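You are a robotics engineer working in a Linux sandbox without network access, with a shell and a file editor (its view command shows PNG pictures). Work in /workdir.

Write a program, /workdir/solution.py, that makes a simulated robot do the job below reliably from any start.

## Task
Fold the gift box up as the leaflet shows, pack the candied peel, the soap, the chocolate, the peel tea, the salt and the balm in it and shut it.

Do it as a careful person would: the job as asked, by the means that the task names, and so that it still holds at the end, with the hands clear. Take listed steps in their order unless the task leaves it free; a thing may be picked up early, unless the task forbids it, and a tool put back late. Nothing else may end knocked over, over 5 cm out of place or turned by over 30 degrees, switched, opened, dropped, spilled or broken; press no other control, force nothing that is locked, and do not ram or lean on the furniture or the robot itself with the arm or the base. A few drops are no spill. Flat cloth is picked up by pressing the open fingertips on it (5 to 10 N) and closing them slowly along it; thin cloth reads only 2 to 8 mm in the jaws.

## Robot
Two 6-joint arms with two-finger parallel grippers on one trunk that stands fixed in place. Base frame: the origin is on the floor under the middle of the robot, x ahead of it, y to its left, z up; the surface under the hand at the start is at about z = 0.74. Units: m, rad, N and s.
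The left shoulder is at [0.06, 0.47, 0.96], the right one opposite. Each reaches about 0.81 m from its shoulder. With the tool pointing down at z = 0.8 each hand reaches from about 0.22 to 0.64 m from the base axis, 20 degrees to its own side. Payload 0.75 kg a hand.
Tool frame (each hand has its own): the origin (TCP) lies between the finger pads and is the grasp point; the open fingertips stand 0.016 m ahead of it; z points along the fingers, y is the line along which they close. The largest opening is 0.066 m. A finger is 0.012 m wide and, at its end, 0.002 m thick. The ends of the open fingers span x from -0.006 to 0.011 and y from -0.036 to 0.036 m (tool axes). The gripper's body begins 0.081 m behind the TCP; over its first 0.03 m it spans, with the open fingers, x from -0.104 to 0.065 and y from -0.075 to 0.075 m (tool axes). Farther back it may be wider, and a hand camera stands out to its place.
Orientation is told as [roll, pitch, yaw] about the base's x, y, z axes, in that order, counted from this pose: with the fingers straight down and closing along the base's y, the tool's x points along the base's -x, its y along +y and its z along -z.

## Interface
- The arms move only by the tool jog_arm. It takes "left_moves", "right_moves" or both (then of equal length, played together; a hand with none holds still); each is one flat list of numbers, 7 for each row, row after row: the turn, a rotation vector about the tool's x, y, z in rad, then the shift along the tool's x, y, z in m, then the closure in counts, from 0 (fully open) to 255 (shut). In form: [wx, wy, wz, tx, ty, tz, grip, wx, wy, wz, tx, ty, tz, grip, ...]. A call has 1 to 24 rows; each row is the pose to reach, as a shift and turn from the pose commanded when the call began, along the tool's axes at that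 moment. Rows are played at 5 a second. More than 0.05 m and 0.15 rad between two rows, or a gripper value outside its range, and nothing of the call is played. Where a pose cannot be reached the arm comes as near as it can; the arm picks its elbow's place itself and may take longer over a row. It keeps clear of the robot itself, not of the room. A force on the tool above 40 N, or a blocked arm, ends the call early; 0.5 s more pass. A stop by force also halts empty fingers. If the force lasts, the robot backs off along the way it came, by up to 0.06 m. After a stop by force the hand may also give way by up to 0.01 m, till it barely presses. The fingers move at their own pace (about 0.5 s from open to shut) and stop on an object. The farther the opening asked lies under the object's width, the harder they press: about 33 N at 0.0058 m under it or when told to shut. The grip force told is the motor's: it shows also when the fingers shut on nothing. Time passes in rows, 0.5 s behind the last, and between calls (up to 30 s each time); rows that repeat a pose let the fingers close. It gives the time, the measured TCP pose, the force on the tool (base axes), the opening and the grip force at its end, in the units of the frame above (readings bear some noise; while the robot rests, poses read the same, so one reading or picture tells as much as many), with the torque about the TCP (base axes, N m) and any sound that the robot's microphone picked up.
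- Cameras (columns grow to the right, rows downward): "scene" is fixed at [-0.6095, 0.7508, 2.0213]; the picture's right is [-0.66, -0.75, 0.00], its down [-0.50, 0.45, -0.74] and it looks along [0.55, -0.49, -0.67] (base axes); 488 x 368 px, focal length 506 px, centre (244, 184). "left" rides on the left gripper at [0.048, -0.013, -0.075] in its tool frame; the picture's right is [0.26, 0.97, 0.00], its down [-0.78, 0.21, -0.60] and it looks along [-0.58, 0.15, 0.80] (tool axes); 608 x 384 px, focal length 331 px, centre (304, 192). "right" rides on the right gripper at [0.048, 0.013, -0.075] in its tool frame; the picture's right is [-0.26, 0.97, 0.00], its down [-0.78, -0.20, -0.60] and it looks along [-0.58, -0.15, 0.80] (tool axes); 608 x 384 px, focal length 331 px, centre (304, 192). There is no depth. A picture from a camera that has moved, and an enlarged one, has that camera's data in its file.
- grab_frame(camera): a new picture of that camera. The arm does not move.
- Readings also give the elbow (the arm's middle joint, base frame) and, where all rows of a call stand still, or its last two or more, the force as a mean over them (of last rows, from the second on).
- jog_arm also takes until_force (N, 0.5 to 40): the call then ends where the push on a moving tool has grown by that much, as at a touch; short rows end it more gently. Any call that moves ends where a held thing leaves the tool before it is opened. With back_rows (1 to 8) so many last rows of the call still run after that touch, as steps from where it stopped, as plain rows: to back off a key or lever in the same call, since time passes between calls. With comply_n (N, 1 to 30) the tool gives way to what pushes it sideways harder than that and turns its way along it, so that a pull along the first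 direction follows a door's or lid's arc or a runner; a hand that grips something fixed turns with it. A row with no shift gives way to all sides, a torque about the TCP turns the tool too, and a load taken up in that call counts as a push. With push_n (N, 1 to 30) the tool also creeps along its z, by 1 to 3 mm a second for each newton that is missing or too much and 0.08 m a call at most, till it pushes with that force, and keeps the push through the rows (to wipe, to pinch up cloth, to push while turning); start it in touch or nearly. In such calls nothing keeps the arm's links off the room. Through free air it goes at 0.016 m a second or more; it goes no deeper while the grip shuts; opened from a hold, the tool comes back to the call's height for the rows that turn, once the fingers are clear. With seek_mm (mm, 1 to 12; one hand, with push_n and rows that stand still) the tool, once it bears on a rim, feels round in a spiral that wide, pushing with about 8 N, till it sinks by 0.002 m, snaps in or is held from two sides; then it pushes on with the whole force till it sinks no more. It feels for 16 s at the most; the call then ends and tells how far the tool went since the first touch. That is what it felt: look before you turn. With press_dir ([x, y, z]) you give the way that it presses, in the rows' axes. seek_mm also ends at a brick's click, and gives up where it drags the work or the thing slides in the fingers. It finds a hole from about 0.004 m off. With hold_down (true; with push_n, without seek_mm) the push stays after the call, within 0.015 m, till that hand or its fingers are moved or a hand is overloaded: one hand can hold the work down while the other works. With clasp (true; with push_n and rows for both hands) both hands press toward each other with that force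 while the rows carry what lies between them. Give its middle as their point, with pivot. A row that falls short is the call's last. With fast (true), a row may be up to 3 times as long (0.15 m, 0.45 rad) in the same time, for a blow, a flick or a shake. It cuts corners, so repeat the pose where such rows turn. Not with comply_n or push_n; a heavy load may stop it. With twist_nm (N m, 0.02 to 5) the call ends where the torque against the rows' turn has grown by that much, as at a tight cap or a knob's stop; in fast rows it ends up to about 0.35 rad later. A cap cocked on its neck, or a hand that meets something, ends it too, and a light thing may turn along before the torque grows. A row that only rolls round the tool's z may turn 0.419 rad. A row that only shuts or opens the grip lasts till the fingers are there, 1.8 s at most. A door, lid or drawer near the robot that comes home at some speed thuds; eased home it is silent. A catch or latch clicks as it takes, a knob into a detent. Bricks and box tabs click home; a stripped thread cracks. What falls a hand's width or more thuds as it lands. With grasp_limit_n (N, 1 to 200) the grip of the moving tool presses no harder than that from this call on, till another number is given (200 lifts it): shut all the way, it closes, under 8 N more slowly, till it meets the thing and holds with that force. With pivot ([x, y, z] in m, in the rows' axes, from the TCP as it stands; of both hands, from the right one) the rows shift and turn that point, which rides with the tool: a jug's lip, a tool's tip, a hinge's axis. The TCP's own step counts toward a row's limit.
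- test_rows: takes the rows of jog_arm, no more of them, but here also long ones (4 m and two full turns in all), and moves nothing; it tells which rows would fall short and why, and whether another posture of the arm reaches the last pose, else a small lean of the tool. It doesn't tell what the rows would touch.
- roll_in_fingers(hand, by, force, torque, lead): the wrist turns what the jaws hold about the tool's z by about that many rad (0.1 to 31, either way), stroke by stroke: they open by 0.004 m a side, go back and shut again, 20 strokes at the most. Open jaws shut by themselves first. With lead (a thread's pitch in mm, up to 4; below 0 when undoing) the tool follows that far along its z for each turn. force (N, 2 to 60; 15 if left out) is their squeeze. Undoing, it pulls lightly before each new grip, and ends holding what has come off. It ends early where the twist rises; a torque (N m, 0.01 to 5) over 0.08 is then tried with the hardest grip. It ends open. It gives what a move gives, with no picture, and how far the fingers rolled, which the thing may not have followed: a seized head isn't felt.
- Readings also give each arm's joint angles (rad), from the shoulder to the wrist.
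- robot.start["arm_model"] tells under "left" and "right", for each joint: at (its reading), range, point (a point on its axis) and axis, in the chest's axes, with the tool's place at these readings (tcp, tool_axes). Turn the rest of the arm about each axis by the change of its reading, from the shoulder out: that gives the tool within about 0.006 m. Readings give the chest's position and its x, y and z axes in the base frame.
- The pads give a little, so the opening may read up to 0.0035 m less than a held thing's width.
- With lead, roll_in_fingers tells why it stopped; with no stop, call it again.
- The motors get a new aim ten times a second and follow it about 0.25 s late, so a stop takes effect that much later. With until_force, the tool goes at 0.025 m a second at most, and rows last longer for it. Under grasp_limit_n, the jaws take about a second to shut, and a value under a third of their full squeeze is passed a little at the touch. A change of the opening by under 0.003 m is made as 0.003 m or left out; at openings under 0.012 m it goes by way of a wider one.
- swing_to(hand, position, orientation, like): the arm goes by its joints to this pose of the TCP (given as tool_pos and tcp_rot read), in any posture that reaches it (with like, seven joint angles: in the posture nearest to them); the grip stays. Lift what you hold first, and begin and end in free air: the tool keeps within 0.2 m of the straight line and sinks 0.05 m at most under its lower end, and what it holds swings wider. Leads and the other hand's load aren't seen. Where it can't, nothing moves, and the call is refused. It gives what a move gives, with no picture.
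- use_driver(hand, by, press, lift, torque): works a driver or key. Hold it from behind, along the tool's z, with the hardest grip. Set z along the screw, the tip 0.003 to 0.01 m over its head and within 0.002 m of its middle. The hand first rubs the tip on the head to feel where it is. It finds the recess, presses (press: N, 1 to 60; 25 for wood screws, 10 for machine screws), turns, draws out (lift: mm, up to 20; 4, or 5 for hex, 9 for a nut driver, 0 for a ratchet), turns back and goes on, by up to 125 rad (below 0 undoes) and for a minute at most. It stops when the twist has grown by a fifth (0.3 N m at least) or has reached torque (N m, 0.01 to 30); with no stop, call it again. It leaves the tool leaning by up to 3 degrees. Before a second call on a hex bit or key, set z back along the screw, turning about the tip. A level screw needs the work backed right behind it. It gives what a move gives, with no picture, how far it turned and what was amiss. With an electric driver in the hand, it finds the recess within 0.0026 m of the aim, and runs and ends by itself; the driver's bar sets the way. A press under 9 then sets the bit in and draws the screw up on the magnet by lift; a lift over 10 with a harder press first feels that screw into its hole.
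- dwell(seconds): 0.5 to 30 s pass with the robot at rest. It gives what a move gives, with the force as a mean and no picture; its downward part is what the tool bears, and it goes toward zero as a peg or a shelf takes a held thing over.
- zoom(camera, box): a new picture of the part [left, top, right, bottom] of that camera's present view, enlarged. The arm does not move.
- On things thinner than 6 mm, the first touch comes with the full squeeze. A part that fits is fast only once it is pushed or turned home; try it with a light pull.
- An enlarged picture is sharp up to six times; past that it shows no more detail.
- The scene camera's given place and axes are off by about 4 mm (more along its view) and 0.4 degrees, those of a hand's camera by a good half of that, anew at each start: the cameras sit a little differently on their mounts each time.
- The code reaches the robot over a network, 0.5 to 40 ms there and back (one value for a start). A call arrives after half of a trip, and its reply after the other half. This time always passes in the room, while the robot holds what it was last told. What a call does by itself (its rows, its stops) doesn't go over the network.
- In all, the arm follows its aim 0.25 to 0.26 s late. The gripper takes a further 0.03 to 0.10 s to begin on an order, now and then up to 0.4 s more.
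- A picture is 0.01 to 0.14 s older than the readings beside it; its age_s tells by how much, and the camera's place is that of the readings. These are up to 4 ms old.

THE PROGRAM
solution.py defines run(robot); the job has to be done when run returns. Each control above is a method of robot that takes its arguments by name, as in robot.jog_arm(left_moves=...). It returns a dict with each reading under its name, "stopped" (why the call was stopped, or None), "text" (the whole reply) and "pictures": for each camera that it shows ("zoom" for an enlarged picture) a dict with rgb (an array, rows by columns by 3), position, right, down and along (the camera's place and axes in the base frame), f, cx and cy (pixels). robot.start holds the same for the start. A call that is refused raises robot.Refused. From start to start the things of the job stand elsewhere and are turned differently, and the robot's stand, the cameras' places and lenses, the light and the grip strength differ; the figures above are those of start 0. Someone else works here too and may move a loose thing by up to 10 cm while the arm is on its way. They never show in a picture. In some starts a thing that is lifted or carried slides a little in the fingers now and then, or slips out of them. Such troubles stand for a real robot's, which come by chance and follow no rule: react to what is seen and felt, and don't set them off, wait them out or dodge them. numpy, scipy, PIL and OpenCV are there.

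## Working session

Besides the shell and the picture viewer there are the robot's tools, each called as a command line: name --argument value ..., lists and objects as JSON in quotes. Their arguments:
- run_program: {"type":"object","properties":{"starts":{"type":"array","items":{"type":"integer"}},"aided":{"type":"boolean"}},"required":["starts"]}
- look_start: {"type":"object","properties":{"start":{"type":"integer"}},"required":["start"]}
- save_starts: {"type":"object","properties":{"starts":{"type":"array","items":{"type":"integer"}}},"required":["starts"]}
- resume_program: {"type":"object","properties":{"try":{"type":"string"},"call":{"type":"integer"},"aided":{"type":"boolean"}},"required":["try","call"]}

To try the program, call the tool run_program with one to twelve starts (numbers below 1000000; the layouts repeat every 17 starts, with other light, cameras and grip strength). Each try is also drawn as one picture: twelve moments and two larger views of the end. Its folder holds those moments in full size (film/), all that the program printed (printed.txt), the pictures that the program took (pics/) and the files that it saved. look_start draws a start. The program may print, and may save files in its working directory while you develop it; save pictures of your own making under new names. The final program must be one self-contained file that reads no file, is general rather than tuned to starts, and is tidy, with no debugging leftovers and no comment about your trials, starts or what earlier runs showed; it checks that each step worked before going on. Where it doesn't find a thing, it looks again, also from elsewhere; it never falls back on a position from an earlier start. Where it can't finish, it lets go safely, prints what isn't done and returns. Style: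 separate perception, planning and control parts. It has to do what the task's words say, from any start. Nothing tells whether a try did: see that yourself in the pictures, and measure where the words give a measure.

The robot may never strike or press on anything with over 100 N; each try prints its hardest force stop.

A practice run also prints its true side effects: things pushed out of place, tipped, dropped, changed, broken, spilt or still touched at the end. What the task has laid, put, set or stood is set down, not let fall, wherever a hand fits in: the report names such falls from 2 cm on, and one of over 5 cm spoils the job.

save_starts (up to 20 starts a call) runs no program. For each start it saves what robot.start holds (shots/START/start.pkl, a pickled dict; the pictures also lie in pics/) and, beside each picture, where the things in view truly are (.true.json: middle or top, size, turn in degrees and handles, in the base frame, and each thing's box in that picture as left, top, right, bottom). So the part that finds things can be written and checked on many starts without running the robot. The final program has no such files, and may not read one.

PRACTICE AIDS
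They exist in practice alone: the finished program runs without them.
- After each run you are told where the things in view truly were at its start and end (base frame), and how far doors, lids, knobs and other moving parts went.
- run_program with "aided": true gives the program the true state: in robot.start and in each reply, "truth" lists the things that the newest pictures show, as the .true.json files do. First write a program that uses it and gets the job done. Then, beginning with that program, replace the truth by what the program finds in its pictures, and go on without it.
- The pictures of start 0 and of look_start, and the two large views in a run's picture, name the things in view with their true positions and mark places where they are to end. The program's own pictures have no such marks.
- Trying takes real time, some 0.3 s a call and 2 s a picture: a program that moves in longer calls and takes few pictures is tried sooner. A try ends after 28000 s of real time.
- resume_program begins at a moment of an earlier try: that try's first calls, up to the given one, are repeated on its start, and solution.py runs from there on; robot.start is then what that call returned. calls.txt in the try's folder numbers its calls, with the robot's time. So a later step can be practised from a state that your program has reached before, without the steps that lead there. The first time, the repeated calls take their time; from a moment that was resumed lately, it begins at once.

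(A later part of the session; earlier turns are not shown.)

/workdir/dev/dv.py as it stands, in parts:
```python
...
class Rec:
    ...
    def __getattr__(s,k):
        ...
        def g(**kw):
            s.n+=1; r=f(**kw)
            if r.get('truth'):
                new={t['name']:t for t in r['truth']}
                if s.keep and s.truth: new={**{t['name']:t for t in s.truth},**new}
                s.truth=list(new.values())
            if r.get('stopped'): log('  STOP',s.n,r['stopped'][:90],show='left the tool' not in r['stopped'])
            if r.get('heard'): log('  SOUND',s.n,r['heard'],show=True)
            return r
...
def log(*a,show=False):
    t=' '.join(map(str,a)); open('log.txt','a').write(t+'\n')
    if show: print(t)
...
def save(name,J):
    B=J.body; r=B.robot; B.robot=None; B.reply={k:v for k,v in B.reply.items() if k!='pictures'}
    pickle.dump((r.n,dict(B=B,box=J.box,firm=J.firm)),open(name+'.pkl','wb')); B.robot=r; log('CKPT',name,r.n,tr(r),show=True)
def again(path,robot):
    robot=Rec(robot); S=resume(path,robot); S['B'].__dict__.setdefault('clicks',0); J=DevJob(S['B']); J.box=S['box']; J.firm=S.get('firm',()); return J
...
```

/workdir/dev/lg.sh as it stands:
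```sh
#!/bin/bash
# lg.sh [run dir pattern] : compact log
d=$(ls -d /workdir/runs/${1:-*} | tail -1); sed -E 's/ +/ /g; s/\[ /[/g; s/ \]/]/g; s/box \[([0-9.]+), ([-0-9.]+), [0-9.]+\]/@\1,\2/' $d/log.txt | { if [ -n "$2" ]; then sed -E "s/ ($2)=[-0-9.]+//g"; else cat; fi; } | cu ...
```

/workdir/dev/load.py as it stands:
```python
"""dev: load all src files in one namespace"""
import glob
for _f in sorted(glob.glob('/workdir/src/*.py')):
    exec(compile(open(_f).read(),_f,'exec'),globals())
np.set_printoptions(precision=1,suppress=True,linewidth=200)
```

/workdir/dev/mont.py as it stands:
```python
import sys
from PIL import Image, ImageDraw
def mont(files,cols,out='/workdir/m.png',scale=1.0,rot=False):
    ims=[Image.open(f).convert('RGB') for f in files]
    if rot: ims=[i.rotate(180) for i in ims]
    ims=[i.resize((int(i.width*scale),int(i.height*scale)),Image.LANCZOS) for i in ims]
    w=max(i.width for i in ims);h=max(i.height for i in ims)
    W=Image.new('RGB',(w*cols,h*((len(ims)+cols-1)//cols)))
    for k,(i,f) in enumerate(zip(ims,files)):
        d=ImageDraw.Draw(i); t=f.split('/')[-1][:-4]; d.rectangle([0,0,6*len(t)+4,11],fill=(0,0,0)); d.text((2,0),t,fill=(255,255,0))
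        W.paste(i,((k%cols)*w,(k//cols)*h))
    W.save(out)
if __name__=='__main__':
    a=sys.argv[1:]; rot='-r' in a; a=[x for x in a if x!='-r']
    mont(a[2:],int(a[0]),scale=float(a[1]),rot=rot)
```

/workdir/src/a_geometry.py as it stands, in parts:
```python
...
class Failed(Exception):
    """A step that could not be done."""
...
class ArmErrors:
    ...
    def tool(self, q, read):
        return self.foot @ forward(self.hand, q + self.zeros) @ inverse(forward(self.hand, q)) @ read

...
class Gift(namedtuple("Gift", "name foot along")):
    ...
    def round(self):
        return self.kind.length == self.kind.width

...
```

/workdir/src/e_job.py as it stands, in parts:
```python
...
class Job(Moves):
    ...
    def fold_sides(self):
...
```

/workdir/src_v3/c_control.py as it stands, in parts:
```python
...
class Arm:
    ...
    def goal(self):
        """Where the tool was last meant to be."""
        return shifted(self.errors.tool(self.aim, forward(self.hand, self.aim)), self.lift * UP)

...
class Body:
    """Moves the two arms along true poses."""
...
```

```bash
cd /workdir && sed -n '162,216p' runs/075_start0/calls.txt | awk '{printf "%s:%s:%s ", $1,$2,substr($4,1,3)}'; echo; ls runs/075_start0/film; sed -n '170,200p' runs/075_start8/calls.txt | awk '{printf "%s:%s:%s ", $1,$2,substr($4,1,3)}'; echo; for s in 3 15; do echo "== $s"; dev/lg.sh "075_start$s" 'RBE|LBE|RFE|LFE|FW|WT' | grep -A3 -E "level" | grep -v '^--' | grep -v touch | sed -E 's/ sh=[0-9.]+//; s/stopped in row/row/; s/the force on the tool passed its limit//' | cut -c1-130; done
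```

```text
162:267.4:dwe 163:267.4:gra 164:268.4:jog 165:270.2:jog 166:271.2:jog 167:272.5:jog 168:273.3:jog 169:274.0:jog 170:274.8:jog 171:275.5:jog 172:276.9:jog 173:277.9:jog 174:278.6:jog 175:279.4:jog 176:280.1:jog 177:280.9:jog 178:281.8:jog 179:282.6:jog 180:283.3:jog 181:284.9:jog 182:290.3:jog 183:293.6:jog 184:300.1:dwe 185:300.9:jog 186:302.4:jog 187:303.8:jog 188:305.8:jog 189:306.9:dwe 190:306.9:gra 191:307.9:jog 192:309.6:jog 193:310.6:jog 194:311.5:jog 195:312.5:jog 196:313.4:jog 197:314.2:jog 198:315.4:jog 199:316.3:jog 200:317.1:jog 201:317.8:jog 202:318.6:jog 203:319.9:jog 204:320.9:jog 205:321.8:jog 206:322.6:jog 207:323.3:jog 208:324.1:jog 209:325.6:jog 210:326.4:jog 211:328.1:jog 212:333.7:jog 213:337.4:jog 214:343.9:dwe 215:344.7:jog 216:346.0:jog 
00_0s.png
01_58s.png
02_94s.png
03_151s.png
04_213s.png
05_334s.png
06_471s.png
07_684s.png
08_806s.png
09_993s.png
10_1164s.png
11_1372s.png
170:274.8:jog 171:275.8:jog 172:276.5:jog 173:277.6:jog 174:278.4:jog 175:281.5:jog 176:284.9:jog 177:286.2:jog 178:287.4:jog 179:288.5:jog 180:290.7:jog 181:291.7:dwe 182:291.7:gra 183:292.6:jog 184:294.4:jog 185:295.3:jog 186:296.6:jog 187:298.0:jog 188:298.9:jog 189:299.7:jog 190:300.4:jog 191:301.4:jog 192:302.1:jog 193:302.8:jog 194:303.6:jog 195:304.3:jog 196:305.9:jog 197:311.2:jog 198:314.6:jog 199:321.1:dwe 200:322.4:jog 
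== 3
[78] level -1.9 rise 0.60: L w=65.8 sq=0 F=23 e=[-0. -0.1 0.2] | 
[82] held 50 back 11.1 grip 52.4: L w=52.5 sq=0 F=18 e=[1.7 -1. -3.2] | 
[88] left side force 16: (421.3,86.9,-19.6) LS=19 | @0.419,0.087 y-19 t0 LS=15.8
[162] level -1.9 rise 0.51: L w=66.0 sq=0 F=16 e=[0.2 0.3 0.8] | 
[166] held 50 back 11.3 grip 52.6: L w=53.7 sq=0 F=18 e=[-2.9 0.5 -3.2] | 
[172] right side force 16: (382.8,203.2,-0.5) LS=77 | @0.381,0.203 y0 t0 LS=76.6
[192] level -3.0 rise 2.61: L w=66.0 sq=0 F=23 e=[1.1 -2.2 9.7] | 
[196] held 50 back 11.3 grip 52.6: L w=52.0 sq=0 F=29 e=[-1.7 -0.9 -2.3] | 
 STOP 198 row 5 (left hand):  at 48 N (the readings
[220] level -1.9 rise 0.41: L w=65.8 sq=0 F=15 e=[0.1 0.5 0.9] | 
[224] held 50 back 11.1 grip 52.4: L w=52.5 sq=0 F=14 e=[-2.9 1.4 -3.3] | 
[230] right side force 16: (396.4,195.7,-1.1) RS=11 LS=77 | @0.394,0.196 y-1 t0 RS=10.8 LS=76.2
[458] level -1.9 rise 0.51: L w=55.1 sq=0 F=18 e=[-0.2 0.2 1.1] | 
[462] held 44 back 2.7 grip 44.4: L w=45.7 sq=0 F=19 e=[-0.8 2.9 -2.7] | 
[468] inner wall force 22: (359.9,219.2,1.8) RS=90 LS=87 IW=4 | @0.357,0.22 y2 t0 RS=88.2 LS=86.1 IW=2.7
[625] level -2.3 rise 0.83: L w=59.3 sq=0 F=23 e=[-1.7 0.1 0.1] | 
[629] held 52 back 12.3 grip 45.4: L w=46.9 sq=0 F=14 e=[1.3 -0.4 -2.8] | 
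[635] left lid wing force 13: (422.1,32.6,2.9) RS=89 LS=89 IW=101 LW=4 | @0.421,0.032 y3 t0 LS=88.8
[652] level -1.9 rise 0.65: L w=59.7 sq=0 F=27 e=[-0.9 0.3 0.2] | 
[656] held 52 back 12.7 grip 45.7: L w=43.7 sq=0 F=16 e=[2.4 -0.1 -4.4] | 
[662] left lid wing force 16: (421.5,32.7,2.9) RS=89 LS=89 IW=101 LW=8 | @0.421,0.032 y3 t0 LS=88.8
[691] level -1.9 rise 0.50: L w=59.5 sq=0 F=31 e=[0. 0.2 0.1] | 
[695] held 52 back 12.5 grip 45.5: L w=47.1 sq=0 F=23 e=[2.5 -0.2 -3.1] | 
[701] left lid wing force 22: (420.5,32.8,2.7) RS=89 LS=89 IW=101 | @0.42,0.033 y3 t0 LS=88.8
[714] level -2.3 rise 0.59: L w=59.8 sq=0 F=31 e=[-0.4 0.3 -0.] | 
[718] held 52 back 12.8 grip 45.7: L w=46.7 sq=0 F=25 e=[2.8 -0.3 -3.3] | 
[724] left lid wing force 25: (420.4,32.9,2.7) RS=89 LS=89 IW=101 | @0.419,0.033 y3 t0 LS=88.8 LW=3.6
[740] level -1.9 rise 0.60: L w=62.1 sq=0 F=31 e=[0.1 0.3 0.1] | 
[744] held 54 back 15.1 grip 47.1: L w=53.0 sq=6 F=33 e=[-0. -0.3 -1.6] | 
[750] left lid wing force 28: (420.9,32.9,2.3) RS=89 LS=89 IW=101 LW=34 | @0.42,0.033 y3 t0 LS=88.8 LW=31.8
[785] level -1.6 rise 0.43: L w=60.2 sq=0 F=16 e=[0.1 0.3 2.2] | 
[789] held 53 back 13.2 grip 46.0: L w=45.9 sq=0 F=10 e=[-3.3 0.5 -2.4] | 
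[795] right lid wing force 16: (428.3,26.7,2.3) RS=89 LS=89 IW=101 LW=80 | @0.427,0.027 y2 t0 LS=88.8 LW=87.7
[809] level -1.9 rise 0.37: L w=59.8 sq=0 F=19 e=[0.4 0. 2.] | 
[813] held 52 back 12.8 grip 45.7: L w=46.7 sq=0 F=14 e=[-3.7 0.5 -2.1] | 
[819] right lid wing force 19: (426.7,26.7,2.8) RS=89 LS=89 IW=101 LW=80 | @0.425,0.027 y3 t0 LS=88.8 LW=87.7
[831] level -2.3 rise 0.34: L w=59.7 sq=0 F=19 e=[-0.5 -0.7 1.5] | 
[835] held 52 back 12.7 grip 45.7: L w=44.4 sq=0 F=17 e=[-4.6 0.9 -3.2] | 
[841] right lid wing force 22: (424.5,25.6,3.7) RS=89 LS=89 IW=101 LW=80 | @0.423,0.026 y4 t0 LS=88.8 RW=0.7 LW=87.6
[853] level -3.0 rise 0.30: L w=59.8 sq=0 F=21 e=[1.2 0.2 1.2] | 
 STOP 856 row 16 (left hand): the held thing left the tool; the commanded pose is now the
[858] held 52 back 12.8 grip 45.7: L w=44.4 sq=0 F=19 e=[-0.8 3.7 -2.9] | 
[914] level -1.6 rise 0.97: L w=60.0 sq=0 F=24 e=[0.6 -1.4 0.8] | 
[918] held 54 back 13.8 grip 45.5: L w=44.5 sq=0 F=16 e=[0.3 -3.3 -3.7] | 
[924] lid flap force 16: (418.7,22.3,6.8) RS=89 LS=89 IW=101 RW=93 LW=90 FLAP=7 | @0.419,0.022 y7 t0 LS=88.7 RW=92.3 LW=87.6
== 15
[101] level -2.3 rise 0.37: L w=65.5 sq=0 F=21 e=[0.2 0.2 0.4] | 
[105] held 50 back 10.8 grip 52.2: L w=52.4 sq=0 F=15 e=[0.3 -0.8 -2.7] | 
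[111] left side force 13: (395.7,90.1,-33.7) LS=17 | @0.393,0.087 y-34 t0 LS=15.3
[193] level -1.9 rise 0.48: L w=65.8 sq=0 F=14 e=[-0.8 -1.6 1.6] | 
[197] held 50 back 11.1 grip 52.4: L w=51.7 sq=0 F=22 e=[-3.2 1.2 -3.1] | 
[203] right side force 16: (384.0,204.2,0.0) RS=8 LS=77 | @0.382,0.202 y0 t0 RS=8.1 LS=75.9
[450] level -2.3 rise 0.32: L w=57.0 sq=0 F=17 e=[-0.8 1. 1.] | 
[454] held 45 back 4.6 grip 45.7: L w=54.7 sq=7 F=16 e=[-3.5 3.4 -0.3] | 
[460] inner wall force 22: (361.1,219.2,4.4) RS=89 LS=88 IW=16 | @0.359,0.217 y4 t0 RS=87.5 LS=87.2 IW=16.4
[632] level -2.6 rise 0.35: L w=60.4 sq=0 F=23 e=[-0.3 0. 0.5] | 
 STOP 635 row 16 (left hand): the held thing left the tool; the commanded pose is now the
[637] held 53 back 13.4 grip 46.1: L w=44.7 sq=0 F=17 e=[-1.6 -0.9 -3.2] | 
[703] level -1.2 rise 0.73: L w=59.8 sq=0 F=14 e=[0.2 0.2 2.8] | 
[707] held 52 back 12.8 grip 45.7: L w=46.7 sq=0 F=13 e=[-3.3 0.4 -1.8] | 
[713] right lid wing force 16: (424.9,30.5,3.5) RS=89 LS=89 IW=101 RW=4 LW=81 | @0.422,0.027 y3 t0 LS=88.8 RW=4.7 LW=91.3
[727] level -1.9 rise 0.44: L w=59.8 sq=0 F=18 e=[-0. -0.2 2.2] | 
[731] held 52 back 12.8 grip 45.7: L w=47.6 sq=5 F=15 e=[-0.5 2.1 -1.5] | 
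[737] right lid wing force 19: (421.0,29.3,5.1) RS=89 LS=89 IW=101 RW=25 LW=81 | @0.418,0.026 y5 t0 LS=88.8 RW=27.7 LW=91.3
[787] level -2.3 rise 0.55: L w=59.7 sq=0 F=26 e=[0.1 -0. 1.1] | 
[791] held 53 back 13.5 grip 45.3: L w=44.0 sq=0 F=15 e=[0.6 -3.2 -3.1] | 
[797] lid flap force 16: (419.1,20.3,6.1) RS=89 LS=89 IW=101 RW=95 LW=92 FLAP=6 | @0.417,0.017 y6 t0 LS=88.8 RW=93.6 LW=91.2 FLAP=
```

```bash
cd /workdir && python3 dev/mont.py 2 1.4 runs/075_start0/film/05_334s.png runs/075_start0/ov0190.png >/dev/null; grep -n "get_bearings\|fold_sides" runs/075_start*/printed.txt | head -3; ls runs/075_start0
```

```text
runs/075_start0/printed.txt:1:CKPT get_bearings 50 box [0.389, 0.055, 0.741] y5 t0 
runs/075_start0/printed.txt:6:CKPT fold_sides 288 box [0.38, 0.196, 0.742] y6 t0 RS=79.3 LS=76.2 RBE=-0.8 LW=0.7
runs/075_start15/printed.txt:1:CKPT get_bearings 50 box [0.409, 0.053, 0.741] y-34 t0 
calls.txt
film
film.png
fold_ears.pkl
fold_front.pkl
fold_sides.pkl
get_bearings.pkl
log.txt
ov0064.png
ov0089.png
ov0103.png
ov0115.png
ov0130.png
ov0148.png
ov0163.png
ov0190.png
ov0223.png
ov0238.png
ov0254.png
ov0270.png
ov0288.png
ov0303.png
ov0328.png
ov0348.png
ov0378.png
ov0395.png
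ov0416.png
ov0446.png
ov0473.png
ov0490.png
ov0509.png
ov0523.png
ov0542.png
ov0559.png
ov0584.png
ov0594.png
ov0614.png
ov0655.png
ov0678.png
ov0701.png
ov0724.png
ov0747.png
ov0770.png
ov0793.png
ov0816.png
ov0839.png
pics
printed.txt
solution.py
square_sides.pkl
view0064.pkl
view0089.pkl
view0103.pkl
view0115.pkl
view0130.pkl
view0148.pkl
view0163.pkl
view0190.pkl
view0223.pkl
view0238.pkl
view0254.pkl
view0270.pkl
view0288.pkl
view0303.pkl
view0328.pkl
view0348.pkl
view0378.pkl
view0395.pkl
view0416.pkl
view0446.pkl
view0473.pkl
view0490.pkl
view0509.pkl
view0523.pkl
view0542.pkl
view0559.pkl
view0584.pkl
view0594.pkl
view0614.pkl
view0655.pkl
view0678.pkl
view0701.pkl
view0724.pkl
view0747.pkl
view0770.pkl
view0793.pkl
view0816.pkl
view0839.pkl
```

View /workdir/m.png

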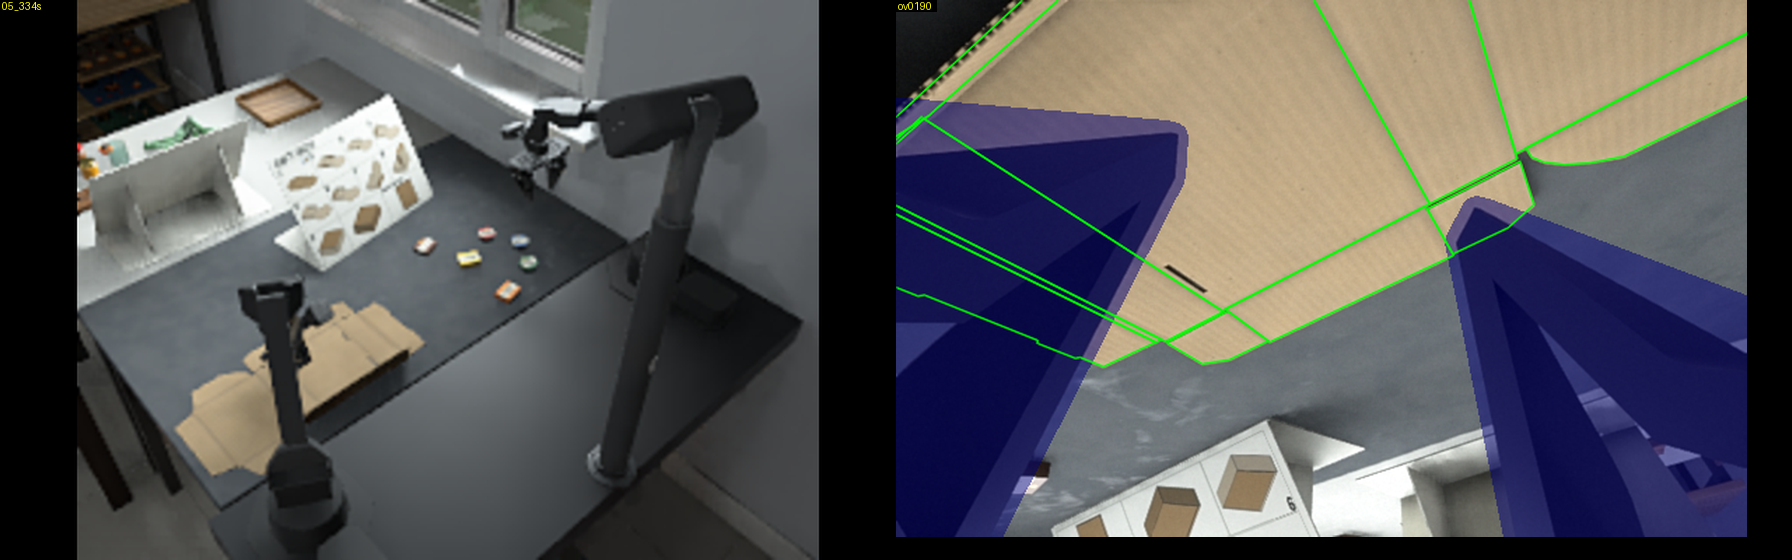

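```bash
cd /workdir && cat >> dev/dv.py <<'E'

_play=Body.play
def _watched_play(s,plan):
    ok=_play(s,plan); r=s.robot
    if isinstance(r,Rec):
        for h in plan:
            a=s.arms[h]; d=a.q-a.aim
            open('track.txt','a').write(f"{r.n} {h[0]} q={np.round(a.aim,2).tolist()} d={np.round(d*1000).astype(int).tolist()} e={np.round((a.tool[:3,3]-a.goal[:3,3])*1000,1).tolist()} F={np.round(a.force).astype(int).tolist()} push={np.round(a.push).astype(int).tolist()} w={a.width*1000:.1f} | {s.reply.get('text','').splitlines()[0][:300]}\n")
    return ok
Body.play=_watched_play
E
cat > solution.py <<'E'
import sys; sys.path.insert(0,'/workdir/dev')
from dv import *
def run(robot):
    J=again('075_start8/get_bearings',robot); st=J.stroke
    def stroke(*a):
        save(f'pre{J.body.robot.n}',J)
        if J.body.robot.n>232: raise Failed('enough')
        st(*a)
    J.stroke=stroke
    try: J.fold_sides()
    except Failed as e: print(e)
E
```

```text
(no output)
```

resume_program --try "075_start8" --call 50 --aided true

```text
start 8: the program ran to its end; ended at 381 s after 191 calls; force stops 1, the hardest at 46 N; side effects: none; picture: runs/076_start8/film.png
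truly, at the start (base frame, m): gift box middle [0.42, 0.064, 0.741], turned 25.0 degrees; candied peel middle [0.322, -0.166, 0.749], turned -49.0 degrees; gift box inside top [0.419, 0.066, 0.743], turned 25.0 degrees; soap middle [0.422, -0.227, 0.749], turned -117.0 degrees; chocolate middle [0.535, -0.246, 0.748], turned -99.0 degrees; peel tea middle [0.304, -0.289, 0.749], turned -80.0 degrees; salt middle [0.431, -0.378, 0.749], turned -131.0 degrees; balm middle [0.665, -0.231, 0.748], turned -74.0 degrees; gift box left side middle [0.307, 0.013, 0.741], turned to 0.0 degrees (shut 90.0, open 0.0); gift box left back ear middle [0.262, 0.11, 0.741], turned to 0.0 degrees (shut 90.0, open 0.0); gift box left front ear middle [0.352, -0.085, 0.741], turned to -0.0 degrees (shut 90.0, open 0.0); gift box back wall middle [0.374, 0.164, 0.741], turned to -0.0 degrees (shut 90.0, open 0.0); gift box front wall middle [0.465, -0.035, 0.741], turned to -0.0 degrees (shut 90.0, open 0.0); gift box wall top middle [0.478, -0.063, 0.741], turned to -0.0 degrees (shut 90.0, open 0.0); gift box inner wall middle [0.491, -0.09, 0.741], turned to -0.0 degrees (shut 90.0, open 0.0); gift box right side middle [0.532, 0.116, 0.741], turned to 0.0 degrees (shut 90.0, open 0.0)
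truly, at the end (base frame, m): gift box middle [0.405, 0.199, 0.742], turned 0.0 degrees; candied peel middle [0.322, -0.166, 0.749], turned -49.0 degrees; gift box inside top [0.405, 0.201, 0.743], turned 0.0 degrees; soap middle [0.422, -0.227, 0.749], turned -117.0 degrees; chocolate middle [0.535, -0.246, 0.748], turned -99.0 degrees; peel tea middle [0.304, -0.289, 0.749], turned -80.0 degrees; salt middle [0.431, -0.378, 0.749], turned -131.0 degrees; balm middle [0.665, -0.231, 0.748], turned -74.0 degrees; gift box left side middle [0.303, 0.199, 0.769], turned to 78.5 degrees (shut 90.0, open 0.0); gift box back wall middle [0.405, 0.308, 0.742], turned to 0.0 degrees (shut 90.0, open 0.0); gift box lid middle [0.405, 0.412, 0.742], turned to -0.0 degrees (shut 90.0, open 0.0); gift box right back ear middle [0.529, 0.307, 0.743], turned to 1.2 degrees (shut 90.0, open 0.0); gift box left lid wing middle [0.292, 0.415, 0.742], turned to 0.0 degrees (shut 90.0, open 0.0); gift box right side middle [0.53, 0.199, 0.742], turned to 1.8 degrees (shut 90.0, open 0.0); gift box left front ear middle [0.303, 0.091, 0.768], turned to -1.3 degrees (shut 90.0, open 0.0); gift box front wall middle [0.406, 0.09, 0.742], turned to 0.1 degrees (shut 90.0, open 0.0)
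truly, parts that move: gift box left side turns from 90 (shut) to 0 (open) degrees: 0 at the start, 0 to 135 on the way, 78.5 at the end; gift box left back ear turns from 90 (shut) to 0 (open) degrees: 0 at the start, -1.3 to 0 on the way, -1.3 at the end; gift box left front ear turns from 90 (shut) to 0 (open) degrees: -0 at the start, -1.4 to -0 on the way, -1.3 at the end; gift box back wall turns from 90 (shut) to 0 (open) degrees: -0 at the start, -0 to 0.3 on the way, 0 at the end; gift box front wall turns from 90 (shut) to 0 (open) degrees: -0 at the start, -0 to 0.3 on the way, 0.1 at the end; gift box wall top turns from 90 (shut) to 0 (open) degrees: -0 at the start, -0 to -0 on the way, -0 at the end; gift box inner wall turns from 90 (shut) to 0 (open) degrees: -0 at the start, -0 to -0 on the way, -0 at the end; gift box right side turns from 90 (shut) to 0 (open) degrees: 0 at the start, 0 to 1.8 on the way, 1.8 at the end
CKPT pre64 64 box [0.423, 0.099, 0.742] y25 t0 
CKPT pre90 90 box [0.424, 0.099, 0.742] y25 t0 
CKPT pre115 115 box [0.423, 0.099, 0.742] y25 t0 LS=5
CKPT pre141 141 box [0.424, 0.099, 0.742] y25 t0 LS=21.5
CKPT pre155 155 box [0.424, 0.099, 0.742] y25 t0 LS=39.6
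CKPT pre185 185 box [0.387, 0.208, 0.742] y0 t0 LS=78.9 LBE=-1.3 LFE=-1.3
CKPT pre209 209 box [0.384, 0.208, 0.742] y0 t0 LS=78.8 LBE=-1.3 LFE=-1.3
  STOP 234 stopped in row 5 (left hand): the force on the tool passed its limit at 46 N (the readings
[235] MISSED the left hand met something: (382.6,203.9,-0.4) RS=2 LS=81 sh=0.95 | box [0.406, 0.199, 0.741] y0 t0 RS=1.8 LS=78.5 RBE=1.2 LBE=-1.3
CKPT pre241 241 box [0.405, 0.199, 0.742] y0 t0 RS=1.8 LS=78.5 RBE=1.2 LBE=-1.3 LFE=-1.3
enough
```

```bash
cd /workdir && d=$(ls -d runs/* | tail -1); grep -E "level|force" $d/log.txt | cut -c1-120; awk '$1>=178' $d/track.txt | sed 's/, /,/g' | cut -c1-260
```

```text
[80]   level -2.3 rise 0.54: L w=65.9 sq=0 F=24 e=[-0.1 -0.   0.7] | 
[90] left side force 16: (422.3,94.9,25.0)  sh=0.99 | box [0.424, 0.099, 0.742] y25 t0 
[105]   level -1.9 rise 0.49: L w=65.9 sq=0 F=27 e=[-0.3  0.1  0.7] | 
[115] left side force 19: (421.8,94.2,24.9) LS=4 sh=0.99 | box [0.423, 0.099, 0.742] y25 t0 LS=5
[129]   level -2.3 rise 0.36: L w=65.9 sq=0 F=28 e=[-0.2  0.1  0.6] | 
[141] left side force 22: (423.0,94.5,24.8) LS=22 sh=0.99 | box [0.424, 0.099, 0.742] y25 t0 LS=21.5
[155] left side force 22: (423.0,94.4,24.7) LS=41 sh=0.99 | box [0.424, 0.099, 0.742] y25 t0 LS=39.6
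[173] left side force 22: (427.0,95.4,24.7) LS=79 sh=0.95 | box [0.429, 0.1, 0.742] y25 t0 LS=78.8 LBE=-1.3 LFE=-1.3
[199]   level -2.3 rise 0.43: L w=65.8 sq=0 F=14 e=[-0.2  0.7  1.6] | 
[209] right side force 16: (382.6,203.9,-0.4) RS=2 LS=81 sh=0.95 | box [0.384, 0.208, 0.742] y0 t0 LS=78.8 LBE=-1.3 LFE=
[228]   level -3.0 rise 2.75: L w=65.5 sq=0 F=24 e=[ 1.4 -2.3 11. ] | 
  STOP 234 stopped in row 5 (left hand): the force on the tool passed its limit at 46 N (the readings
[241] right side force 19: (404.3,194.2,-0.3) RS=2 LS=79 sh=0.96 | box [0.405, 0.199, 0.742] y0 t0 RS=1.8 LS=78.5 RBE=1.
178 l q=[1.06,0.62,1.62,-0.25,0.91,0.02] d=[0,3,1,-5,2,4] e=[-0.1,1.2,-1.5] F=[1,-2,3] push=[0,0,0] w=2.2 | clock: 284.1
179 l q=[0.89,0.25,2.32,-0.34,0.48,-0.45] d=[6,-3,5,-11,1,13] e=[-1.2,0.3,0.6] F=[-2,1,12] push=[0,0,0] w=2.2 | clock: 287.5
180 l q=[0.89,0.25,2.32,-0.36,0.48,-0.43] d=[0,1,5,0,-4,1] e=[-1.1,1.5,-1.1] F=[4,-3,-2] push=[0,0,0] w=26.2 | clock: 288.8
181 l q=[0.91,0.12,2.32,-0.29,0.61,-0.49] d=[-7,-8,3,1,-2,-2] e=[1.1,1.1,1.3] F=[1,1,-6] push=[0,0,0] w=26.2 | clock: 289.9
182 l q=[0.91,0.03,2.29,-0.25,0.73,-0.54] d=[-5,-6,-3,6,4,-12] e=[1.6,-0.7,2.6] F=[-1,0,-5] push=[0,0,0] w=26.2 | clock: 291.1
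183 l q=[0.6,0.04,2.01,-0.02,1.15,-0.3] d=[4,5,0,-4,-3,7] e=[-0.5,-1.0,-2.0] F=[-6,3,-1] push=[0,0,0] w=65.9 | clock: 293.1
187 l q=[0.36,0.64,1.3,0.16,1.26,-1.32] d=[-1,-15,16,-3,-1,1] e=[-2.8,2.1,1.9] F=[-9,4,0] push=[0,0,0] w=65.9 | clock: 296.8
188 l q=[0.36,0.7,1.34,0.17,1.17,-1.34] d=[-1,-5,8,-2,-5,4] e=[-0.8,1.3,0.0] F=[1,0,2] push=[0,0,0] w=65.9 | clock: 297.7
189 l q=[0.36,0.79,1.36,0.18,1.06,-1.36] d=[-1,-1,-1,-2,3,-2] e=[-0.1,1.0,0.1] F=[1,-1,2] push=[0,0,0] w=65.9 | clock: 299.1
190 l q=[0.36,0.81,1.36,0.18,1.04,-1.37] d=[-3,-5,4,-1,2,0] e=[-0.2,1.4,1.5] F=[0,1,12] push=[0,0,-3] w=65.0 | clock: 300.4
191 l q=[0.36,0.79,1.4,0.19,1.02,-1.37] d=[-4,0,-6,-4,-6,-1] e=[4.7,1.7,1.1] F=[11,-4,-2] push=[0,0,-3] w=65.9 | clock: 301.3
192 l q=[0.37,0.78,1.41,0.19,1.01,-1.36] d=[-7,-5,0,-6,-7,-4] e=[3.4,3.3,1.3] F=[11,-3,-1] push=[0,0,-3] w=65.9 | clock: 302.1
193 l q=[0.37,0.78,1.41,0.19,1.01,-1.36] d=[-8,-7,6,-6,-7,5] e=[2.7,4.5,1.4] F=[-2,2,1] push=[0,0,-3] w=65.9 | clock: 302.8
194 l q=[0.37,0.79,1.4,0.19,1.02,-1.36] d=[-8,-8,10,-2,-6,3] e=[1.2,4.3,1.5] F=[-9,6,7] push=[0,0,-3] w=65.7 | clock: 303.6
195 l q=[0.37,0.79,1.39,0.19,1.02,-1.36] d=[-7,-7,5,-3,5,2] e=[0.2,4.3,1.7] F=[-11,6,9] push=[0,0,-3] w=65.4 | clock: 304.3
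196 l q=[0.37,0.78,1.42,0.18,0.99,-1.37] d=[0,-7,7,-2,-4,-6] e=[-0.2,0.3,1.1] F=[4,-3,13] push=[0,0,-16] w=65.5 | clock: 305.2
197 l q=[0.37,0.76,1.46,0.18,0.93,-1.37] d=[1,-6,7,-2,-4,-10] e=[-0.2,0.5,1.2] F=[4,-2,12] push=[0,0,-16] w=65.7 | clock: 306.0
198 l q=[0.37,0.76,1.47,0.18,0.92,-1.37] d=[1,-5,3,-6,2,-10] e=[-0.2,0.5,1.2] F=[5,-2,12] push=[0,0,-16] w=65.8 | clock: 306.7
199 l q=[0.38,0.75,1.48,0.18,0.91,-1.36] d=[0,-5,5,-4,1,-10] e=[-0.2,0.7,1.6] F=[7,-2,12] push=[0,0,-16] w=65.8 | clock: 307.5
200 l q=[0.37,0.75,1.48,0.18,0.91,-1.37] d=[4,-6,4,-7,-1,-5] e=[-0.4,-0.3,1.6] F=[8,-4,11] push=[0,0,-16] w=65.2 | clock: 309.0
202 l q=[0.54,0.53,2.14,-2.46,0.34,1.25] d=[1,-2,8,1,-11,9] e=[-3.9,1.0,-2.9] F=[-1,1,24] push=[0,0,-16] w=50.7 | clock: 317.9
204 l q=[0.54,0.53,2.13,-2.45,0.33,1.24] d=[-1,-3,3,0,-3,-2] e=[-0.9,0.3,0.6] F=[-4,2,12] push=[0,0,-10] w=64.1 | clock: 325.7
205 l q=[0.42,0.58,1.76,0.05,0.51,-1.28] d=[77,-78,266,-1466,-381,1460] e=[-11.1,-2.0,4.7] F=[-2,1,1] push=[0,0,0] w=65.5 | clock: 327.2
206 l q=[0.42,0.42,1.72,0.03,0.72,-1.25] d=[102,-194,387,-714,-467,724] e=[-32.9,2.8,12.9] F=[7,-2,-5] push=[0,0,0] w=65.5 | clock: 328.7
207 l q=[0.56,0.18,1.83,-0.02,1.19,-0.3] d=[208,-189,435,-352,-474,464] e=[-49.0,2.3,-38.0] F=[6,-4,-2] push=[0,0,0] w=65.5 | clock: 330.6
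211 l q=[0.36,0.63,1.33,0.16,1.25,-1.32] d=[82,-284,475,-120,-516,86] e=[-35.6,0.3,8.2] F=[-7,3,0] push=[0,0,0] w=65.5 | clock: 334.6
212 l q=[0.36,0.69,1.36,0.17,1.16,-1.34] d=[74,-233,428,-114,-512,80] e=[-25.5,0.0,4.4] F=[-8,3,2] push=[0,0,0] w=65.5 | clock: 335.5
213 l q=[0.36,0.72,1.32,0.17,1.17,-1.34] d=[72,-248,427,-107,-503,68] e=[-22.9,-2.0,11.7] F=[-5,1,1] push=[0,0,0] w=65.5 | clock: 336.6
214 l q=[0.35,0.74,1.29,0.17,1.18,-1.34] d=[65,-251,431,-99,-507,57] e=[-21.2,-1.0,14.3] F=[-8,3,1] push=[0,0,0] w=65.5 | clock: 337.5
215 l q=[0.35,0.76,1.28,0.17,1.17,-1.34] d=[65,-252,426,-104,-509,59] e=[-18.8,-1.7,16.1] F=[-6,2,3] push=[0,0,0] w=65.5 | clock: 338.2
216 l q=[0.35,0.75,1.3,0.17,1.16,-1.35] d=[63,-242,414,-101,-500,62] e=[-17.4,-0.8,14.9] F=[-1,0,3] push=[0,0,0] w=65.5 | clock: 339.0
217 l q=[0.36,0.78,1.38,0.18,1.05,-1.36] d=[54,-182,337,-102,-479,65] e=[-3.4,-0.9,10.8] F=[1,0,4] push=[0,0,0] w=65.5 | clock: 340.1
218 l q=[0.36,0.79,1.39,0.19,1.03,-1.37] d=[54,-174,328,-100,-476,66] e=[-2.5,-1.7,10.3] F=[-1,0,3] push=[0,0,0] w=65.5 | clock: 341.1
219 l q=[0.36,0.8,1.4,0.19,1.02,-1.37] d=[55,-170,320,-101,-475,63] e=[-0.9,-2.9,10.5] F=[0,0,4] push=[0,0,0] w=65.5 | clock: 341.8
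220 l q=[0.36,0.79,1.41,0.19,1.01,-1.37] d=[56,-175,330,-101,-492,65] e=[-1.0,-2.8,11.3] F=[8,-4,-1] push=[0,0,0] w=65.2 | clock: 342.6
221 l q=[0.36,0.81,1.41,0.19,1.0,-1.38] d=[55,-180,308,-98,-462,64] e=[2.6,-4.1,18.8] F=[-12,4,23] push=[0,0,-3] w=65.8 | clock: 343.9
222 l q=[0.36,0.79,1.44,0.19,0.98,-1.38] d=[53,-174,299,-107,-483,67] e=[8.5,-4.4,19.7] F=[6,-2,6] push=[0,0,-3] w=65.1 | clock: 344.8
223 l q=[0.37,0.77,1.49,0.2,0.95,-1.38] d=[54,-168,288,-112,-492,70] e=[12.5,-4.4,19.9] F=[10,-3,7] push=[0,0,-3] w=64.7 | clock: 345.8
224 l q=[0.37,0.76,1.51,0.2,0.94,-1.38] d=[51,-165,279,-114,-495,74] e=[14.6,-4.0,20.3] F=[9,-2,7] push=[0,0,-3] w=64.5 | clock: 346.5
225 l q=[0.37,0.75,1.52,0.2,0.94,-1.38] d=[49,-162,276,-115,-495,75] e=[15.6,-3.1,20.2] F=[10,-1,8] push=[0,0,-3] w=64.5 | clock: 347.3
226 l q=[0.38,0.75,1.53,0.2,0.93,-1.38] d=[49,-162,276,-120,-494,79] e=[16.1,-2.2,20.0] F=[11,-2,9] push=[0,0,-3] w=64.5 | clock: 348.0
227 l q=[0.37,0.77,1.44,0.19,0.98,-1.37] d=[56,-152,295,-122,-457,96] e=[1.3,-2.3,8.5] F=[-16,8,32] push=[0,0,-19] w=65.9 | clock: 349.8
228 l q=[0.37,0.75,1.47,0.18,0.93,-1.37] d=[59,-149,291,-149,-461,126] e=[1.4,-2.3,11.0] F=[-3,1,24] push=[0,0,-19] w=65.5 | clock: 350.5
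229 l q=[0.37,0.78,1.43,0.18,0.95,-1.36] d=[62,-145,285,-145,-452,122] e=[2.0,-4.5,9.8] F=[-16,6,30] push=[0,0,-19] w=55.2 | clock: 352.4
231 l q=[0.54,0.54,2.11,-2.43,0.32,1.22] d=[82,126,93,-196,520,254] e=[-2.6,-2.8,-1.5] F=[-9,4,32] push=[0,0,-19] w=51.9 | clock: 361.7
233 l q=[0.54,0.54,2.11,-2.42,0.32,1.21] d=[82,114,100,-201,525,252] e=[-1.8,-2.7,3.4] F=[5,-2,5] push=[0,0,-10] w=64.7 | clock: 369.5
235 l q=[0.68,0.76,2.22,-2.63,1.23,1.5] d=[0,0,0,0,0,0] e=[-0.3,-0.5,0.1] F=[1,-1,-1] push=[0,0,0] w=65.9 | clock: 371.6
236 l q=[0.73,0.68,2.33,-2.58,1.27,1.51] d=[-1,1,2,4,-6,-4] e=[-0.8,2.2,-2.2] F=[3,-1,-8] push=[0,0,0] w=65.9 | clock: 373.6
237 l q=[0.73,0.52,2.38,-2.56,1.17,1.44] d=[-2,-4,4,-6,-13,-4] e=[-1.2,-0.4,-1.5] F=[2,-2,-7] push=[0,0,0] w=65.9 | clock: 374.5
239 l q=[0.56,0.17,1.84,-0.02,1.19,-0.3] d=[0,-4,2,-6,0,-1] e=[0.1,1.2,0.7] F=[0,-2,-4] push=[0,0,0] w=65.9 | clock: 379.8
```

```bash
cd /workdir && python3 - <<'E'
p='dev/dv.py'; s=open(p).read()
s=s.replace("{s.reply.get('text','').splitlines()[0][:300]}","")
s=s.replace("            if r.get('heard'):","""            odd=[l for l in r.get('text','').splitlines() if l.strip() and not re.match(r'(clock|left_|right_|chest|heard|stopped|truth)',l)] if k in ('jog_arm','swing_to') else []
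            if odd: log('  TEXT',s.n,' / '.join(odd)[:500])
            if r.get('heard'):""")
open(p,'w').write(s)
E
cat > solution.py <<'E'
import sys; sys.path.insert(0,'/workdir/dev')
from dv import *
def run(robot):
    J=again('076_start8/pre185',robot)
    J.stroke("right side",0.06,0.0547,J.box.way(0,-0.15),139,16)
    print({k:v for k,v in J.body.reply.items() if not re.match('left_|right_|chest|truth|text',k)}); print(J.body.reply['text'][-700:])
E
```

```text
(no output)
```

resume_program --try "076_start8" --call 185 --aided true

```text
start 8: the program ran to its end; ended at 330 s after 24 calls; force stops 0; side effects: none; picture: runs/077_start8/film.png
truly, at the start (base frame, m): gift box middle [0.42, 0.064, 0.741], turned 25.0 degrees; candied peel middle [0.322, -0.166, 0.749], turned -49.0 degrees; gift box inside top [0.419, 0.066, 0.743], turned 25.0 degrees; soap middle [0.422, -0.227, 0.749], turned -117.0 degrees; chocolate middle [0.535, -0.246, 0.748], turned -99.0 degrees; peel tea middle [0.304, -0.289, 0.749], turned -80.0 degrees; salt middle [0.431, -0.378, 0.749], turned -131.0 degrees; balm middle [0.665, -0.231, 0.748], turned -74.0 degrees; gift box left side middle [0.307, 0.013, 0.741], turned to 0.0 degrees (shut 90.0, open 0.0); gift box left back ear middle [0.262, 0.11, 0.741], turned to 0.0 degrees (shut 90.0, open 0.0); gift box left front ear middle [0.352, -0.085, 0.741], turned to -0.0 degrees (shut 90.0, open 0.0); gift box back wall middle [0.374, 0.164, 0.741], turned to -0.0 degrees (shut 90.0, open 0.0); gift box front wall middle [0.465, -0.035, 0.741], turned to -0.0 degrees (shut 90.0, open 0.0); gift box wall top middle [0.478, -0.063, 0.741], turned to -0.0 degrees (shut 90.0, open 0.0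); gift box inner wall middle [0.491, -0.09, 0.741], turned to -0.0 degrees (shut 90.0, open 0.0); gift box right side middle [0.532, 0.116, 0.741], turned to 0.0 degrees (shut 90.0, open 0.0)
truly, at the end (base frame, m): gift box middle [0.386, 0.209, 0.742], turned 0.0 degrees; candied peel middle [0.322, -0.166, 0.749], turned -49.0 degrees; gift box inside top [0.386, 0.21, 0.743], turned 0.0 degrees; soap middle [0.422, -0.227, 0.749], turned -117.0 degrees; chocolate middle [0.535, -0.246, 0.748], turned -99.0 degrees; peel tea middle [0.304, -0.289, 0.749], turned -80.0 degrees; salt middle [0.431, -0.378, 0.749], turned -131.0 degrees; balm middle [0.665, -0.231, 0.748], turned -74.0 degrees; gift box right back ear middle [0.509, 0.317, 0.742], turned to 0.2 degrees (shut 90.0, open 0.0); gift box right side middle [0.51, 0.209, 0.742], turned to 0.0 degrees (shut 90.0, open 0.0); gift box back wall middle [0.385, 0.318, 0.742], turned to 0.0 degrees (shut 90.0, open 0.0); gift box right lid wing middle [0.498, 0.426, 0.742], turned to 0.0 degrees (shut 90.0, open 0.0); gift box right front ear middle [0.51, 0.101, 0.742], turned to 0.1 degrees (shut 90.0, open 0.0); gift box lid middle [0.385, 0.422, 0.742], turned to -0.0 degrees (shut 90.0, open 0.0); gift box front wall middle [0.386, 0.099, 0.742], turned to 0.1 degrees (shut 90.0, open 0.0); gift box left side middle [0.284, 0.208, 0.769], turned to 78.8 degrees (shut 90.0, open 0.0)
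truly, parts that move: gift box left side turns from 90 (shut) to 0 (open) degrees: 0 at the start, 0 to 135 on the way, 78.8 at the end; gift box left back ear turns from 90 (shut) to 0 (open) degrees: 0 at the start, -1.3 to 0 on the way, -1.3 at the end; gift box left front ear turns from 90 (shut) to 0 (open) degrees: -0 at the start, -1.4 to -0 on the way, -1.3 at the end; gift box back wall turns from 90 (shut) to 0 (open) degrees: -0 at the start, -0 to -0 on the way, 0 at the end; gift box front wall turns from 90 (shut) to 0 (open) degrees: -0 at the start, -0 to 0.1 on the way, 0.1 at the end; gift box wall top turns from 90 (shut) to 0 (open) degrees: -0 at the start, -0 to -0 on the way, -0 at the end; gift box inner wall turns from 90 (shut) to 0 (open) degrees: -0 at the start, -0 to -0 on the way, -0 at the end; gift box right side turns from 90 (shut) to 0 (open) degrees: 0 at the start, 0 to 0.5 on the way, 0 at the end
{'stopped': None, 'clock': 330.3, 'left hand out of reach, approached as far as the arm can': "row 4 (row 4: the arm can't take that pose from this posture; short by 0.004 m and 0.035 rad)", "left joints allow a turn about the tool's z of": [3.316, -2.967], 'pictures': {}}
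4, 0.0, 2.028, -1.428, 0.127, 0.188]
left_elbow: [0.234, 0.377, 1.194]
left hand out of reach, approached as far as the arm can: row 4 (row 4: the arm can't take that pose from this posture; short by 0.004 m and 0.035 rad)
right_tool_pos: [0.3348, -0.3595, 0.9846]
right_tcp_rot: [-0.007, 0.003, 0.005]
right_ft_force: [-3.4, -2.0, -0.7]
right_ft_torque: [-0.01, 0.12, 0.01]
right_grip_width: 0.0659
right_gripper_force: 0.1
right_joint angles: [0.386, -0.168, 0.0, 2.014, -0.003, 1.302, 0.38]
right_elbow: [0.0682, -0.4669, 1.2658]
left joints allow a turn about the tool's z of: [3.316, -2.967]
chest position: [-0.0001, -0.0, 0.9602]
chest axes: [[1.0, 0.0, 0.0], [0.0, 1.0, 0.0], [0.0, 0.0, 1.0]]
```

```bash
cd /workdir && d=$(ls -d runs/* | tail -1); grep TEXT $d/log.txt | head -5; tail -2 $d/track.txt
```

```text
  TEXT 186 left joints allow a turn about the tool's z of: [2.618, -3.316]
  TEXT 187 left joints allow a turn about the tool's z of: [1.745, -4.363]
  TEXT 188 left joints allow a turn about the tool's z of: [1.571, -4.363]
  TEXT 189 left joints allow a turn about the tool's z of: [1.571, -4.363]
  TEXT 190 left joints allow a turn about the tool's z of: [1.571, -4.363]
208 l q=[0.53, 0.53, 2.13, -2.47, 0.33, 1.25] d=[-2, -4, 2, 7, -7, -12] e=[-0.5, 0.4, 0.6] F=[-7, 3, 17] push=[0, 0, -10] w=64.8 | 
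209 l q=[0.42, 0.58, 1.76, 0.06, 0.51, -1.29] d=[75, -76, 267, -1484, -387, 1475] e=[-11.3, -1.5, 3.8] F=[-3, 1, 0] push=[0, 0, 0] w=65.9 | 
```

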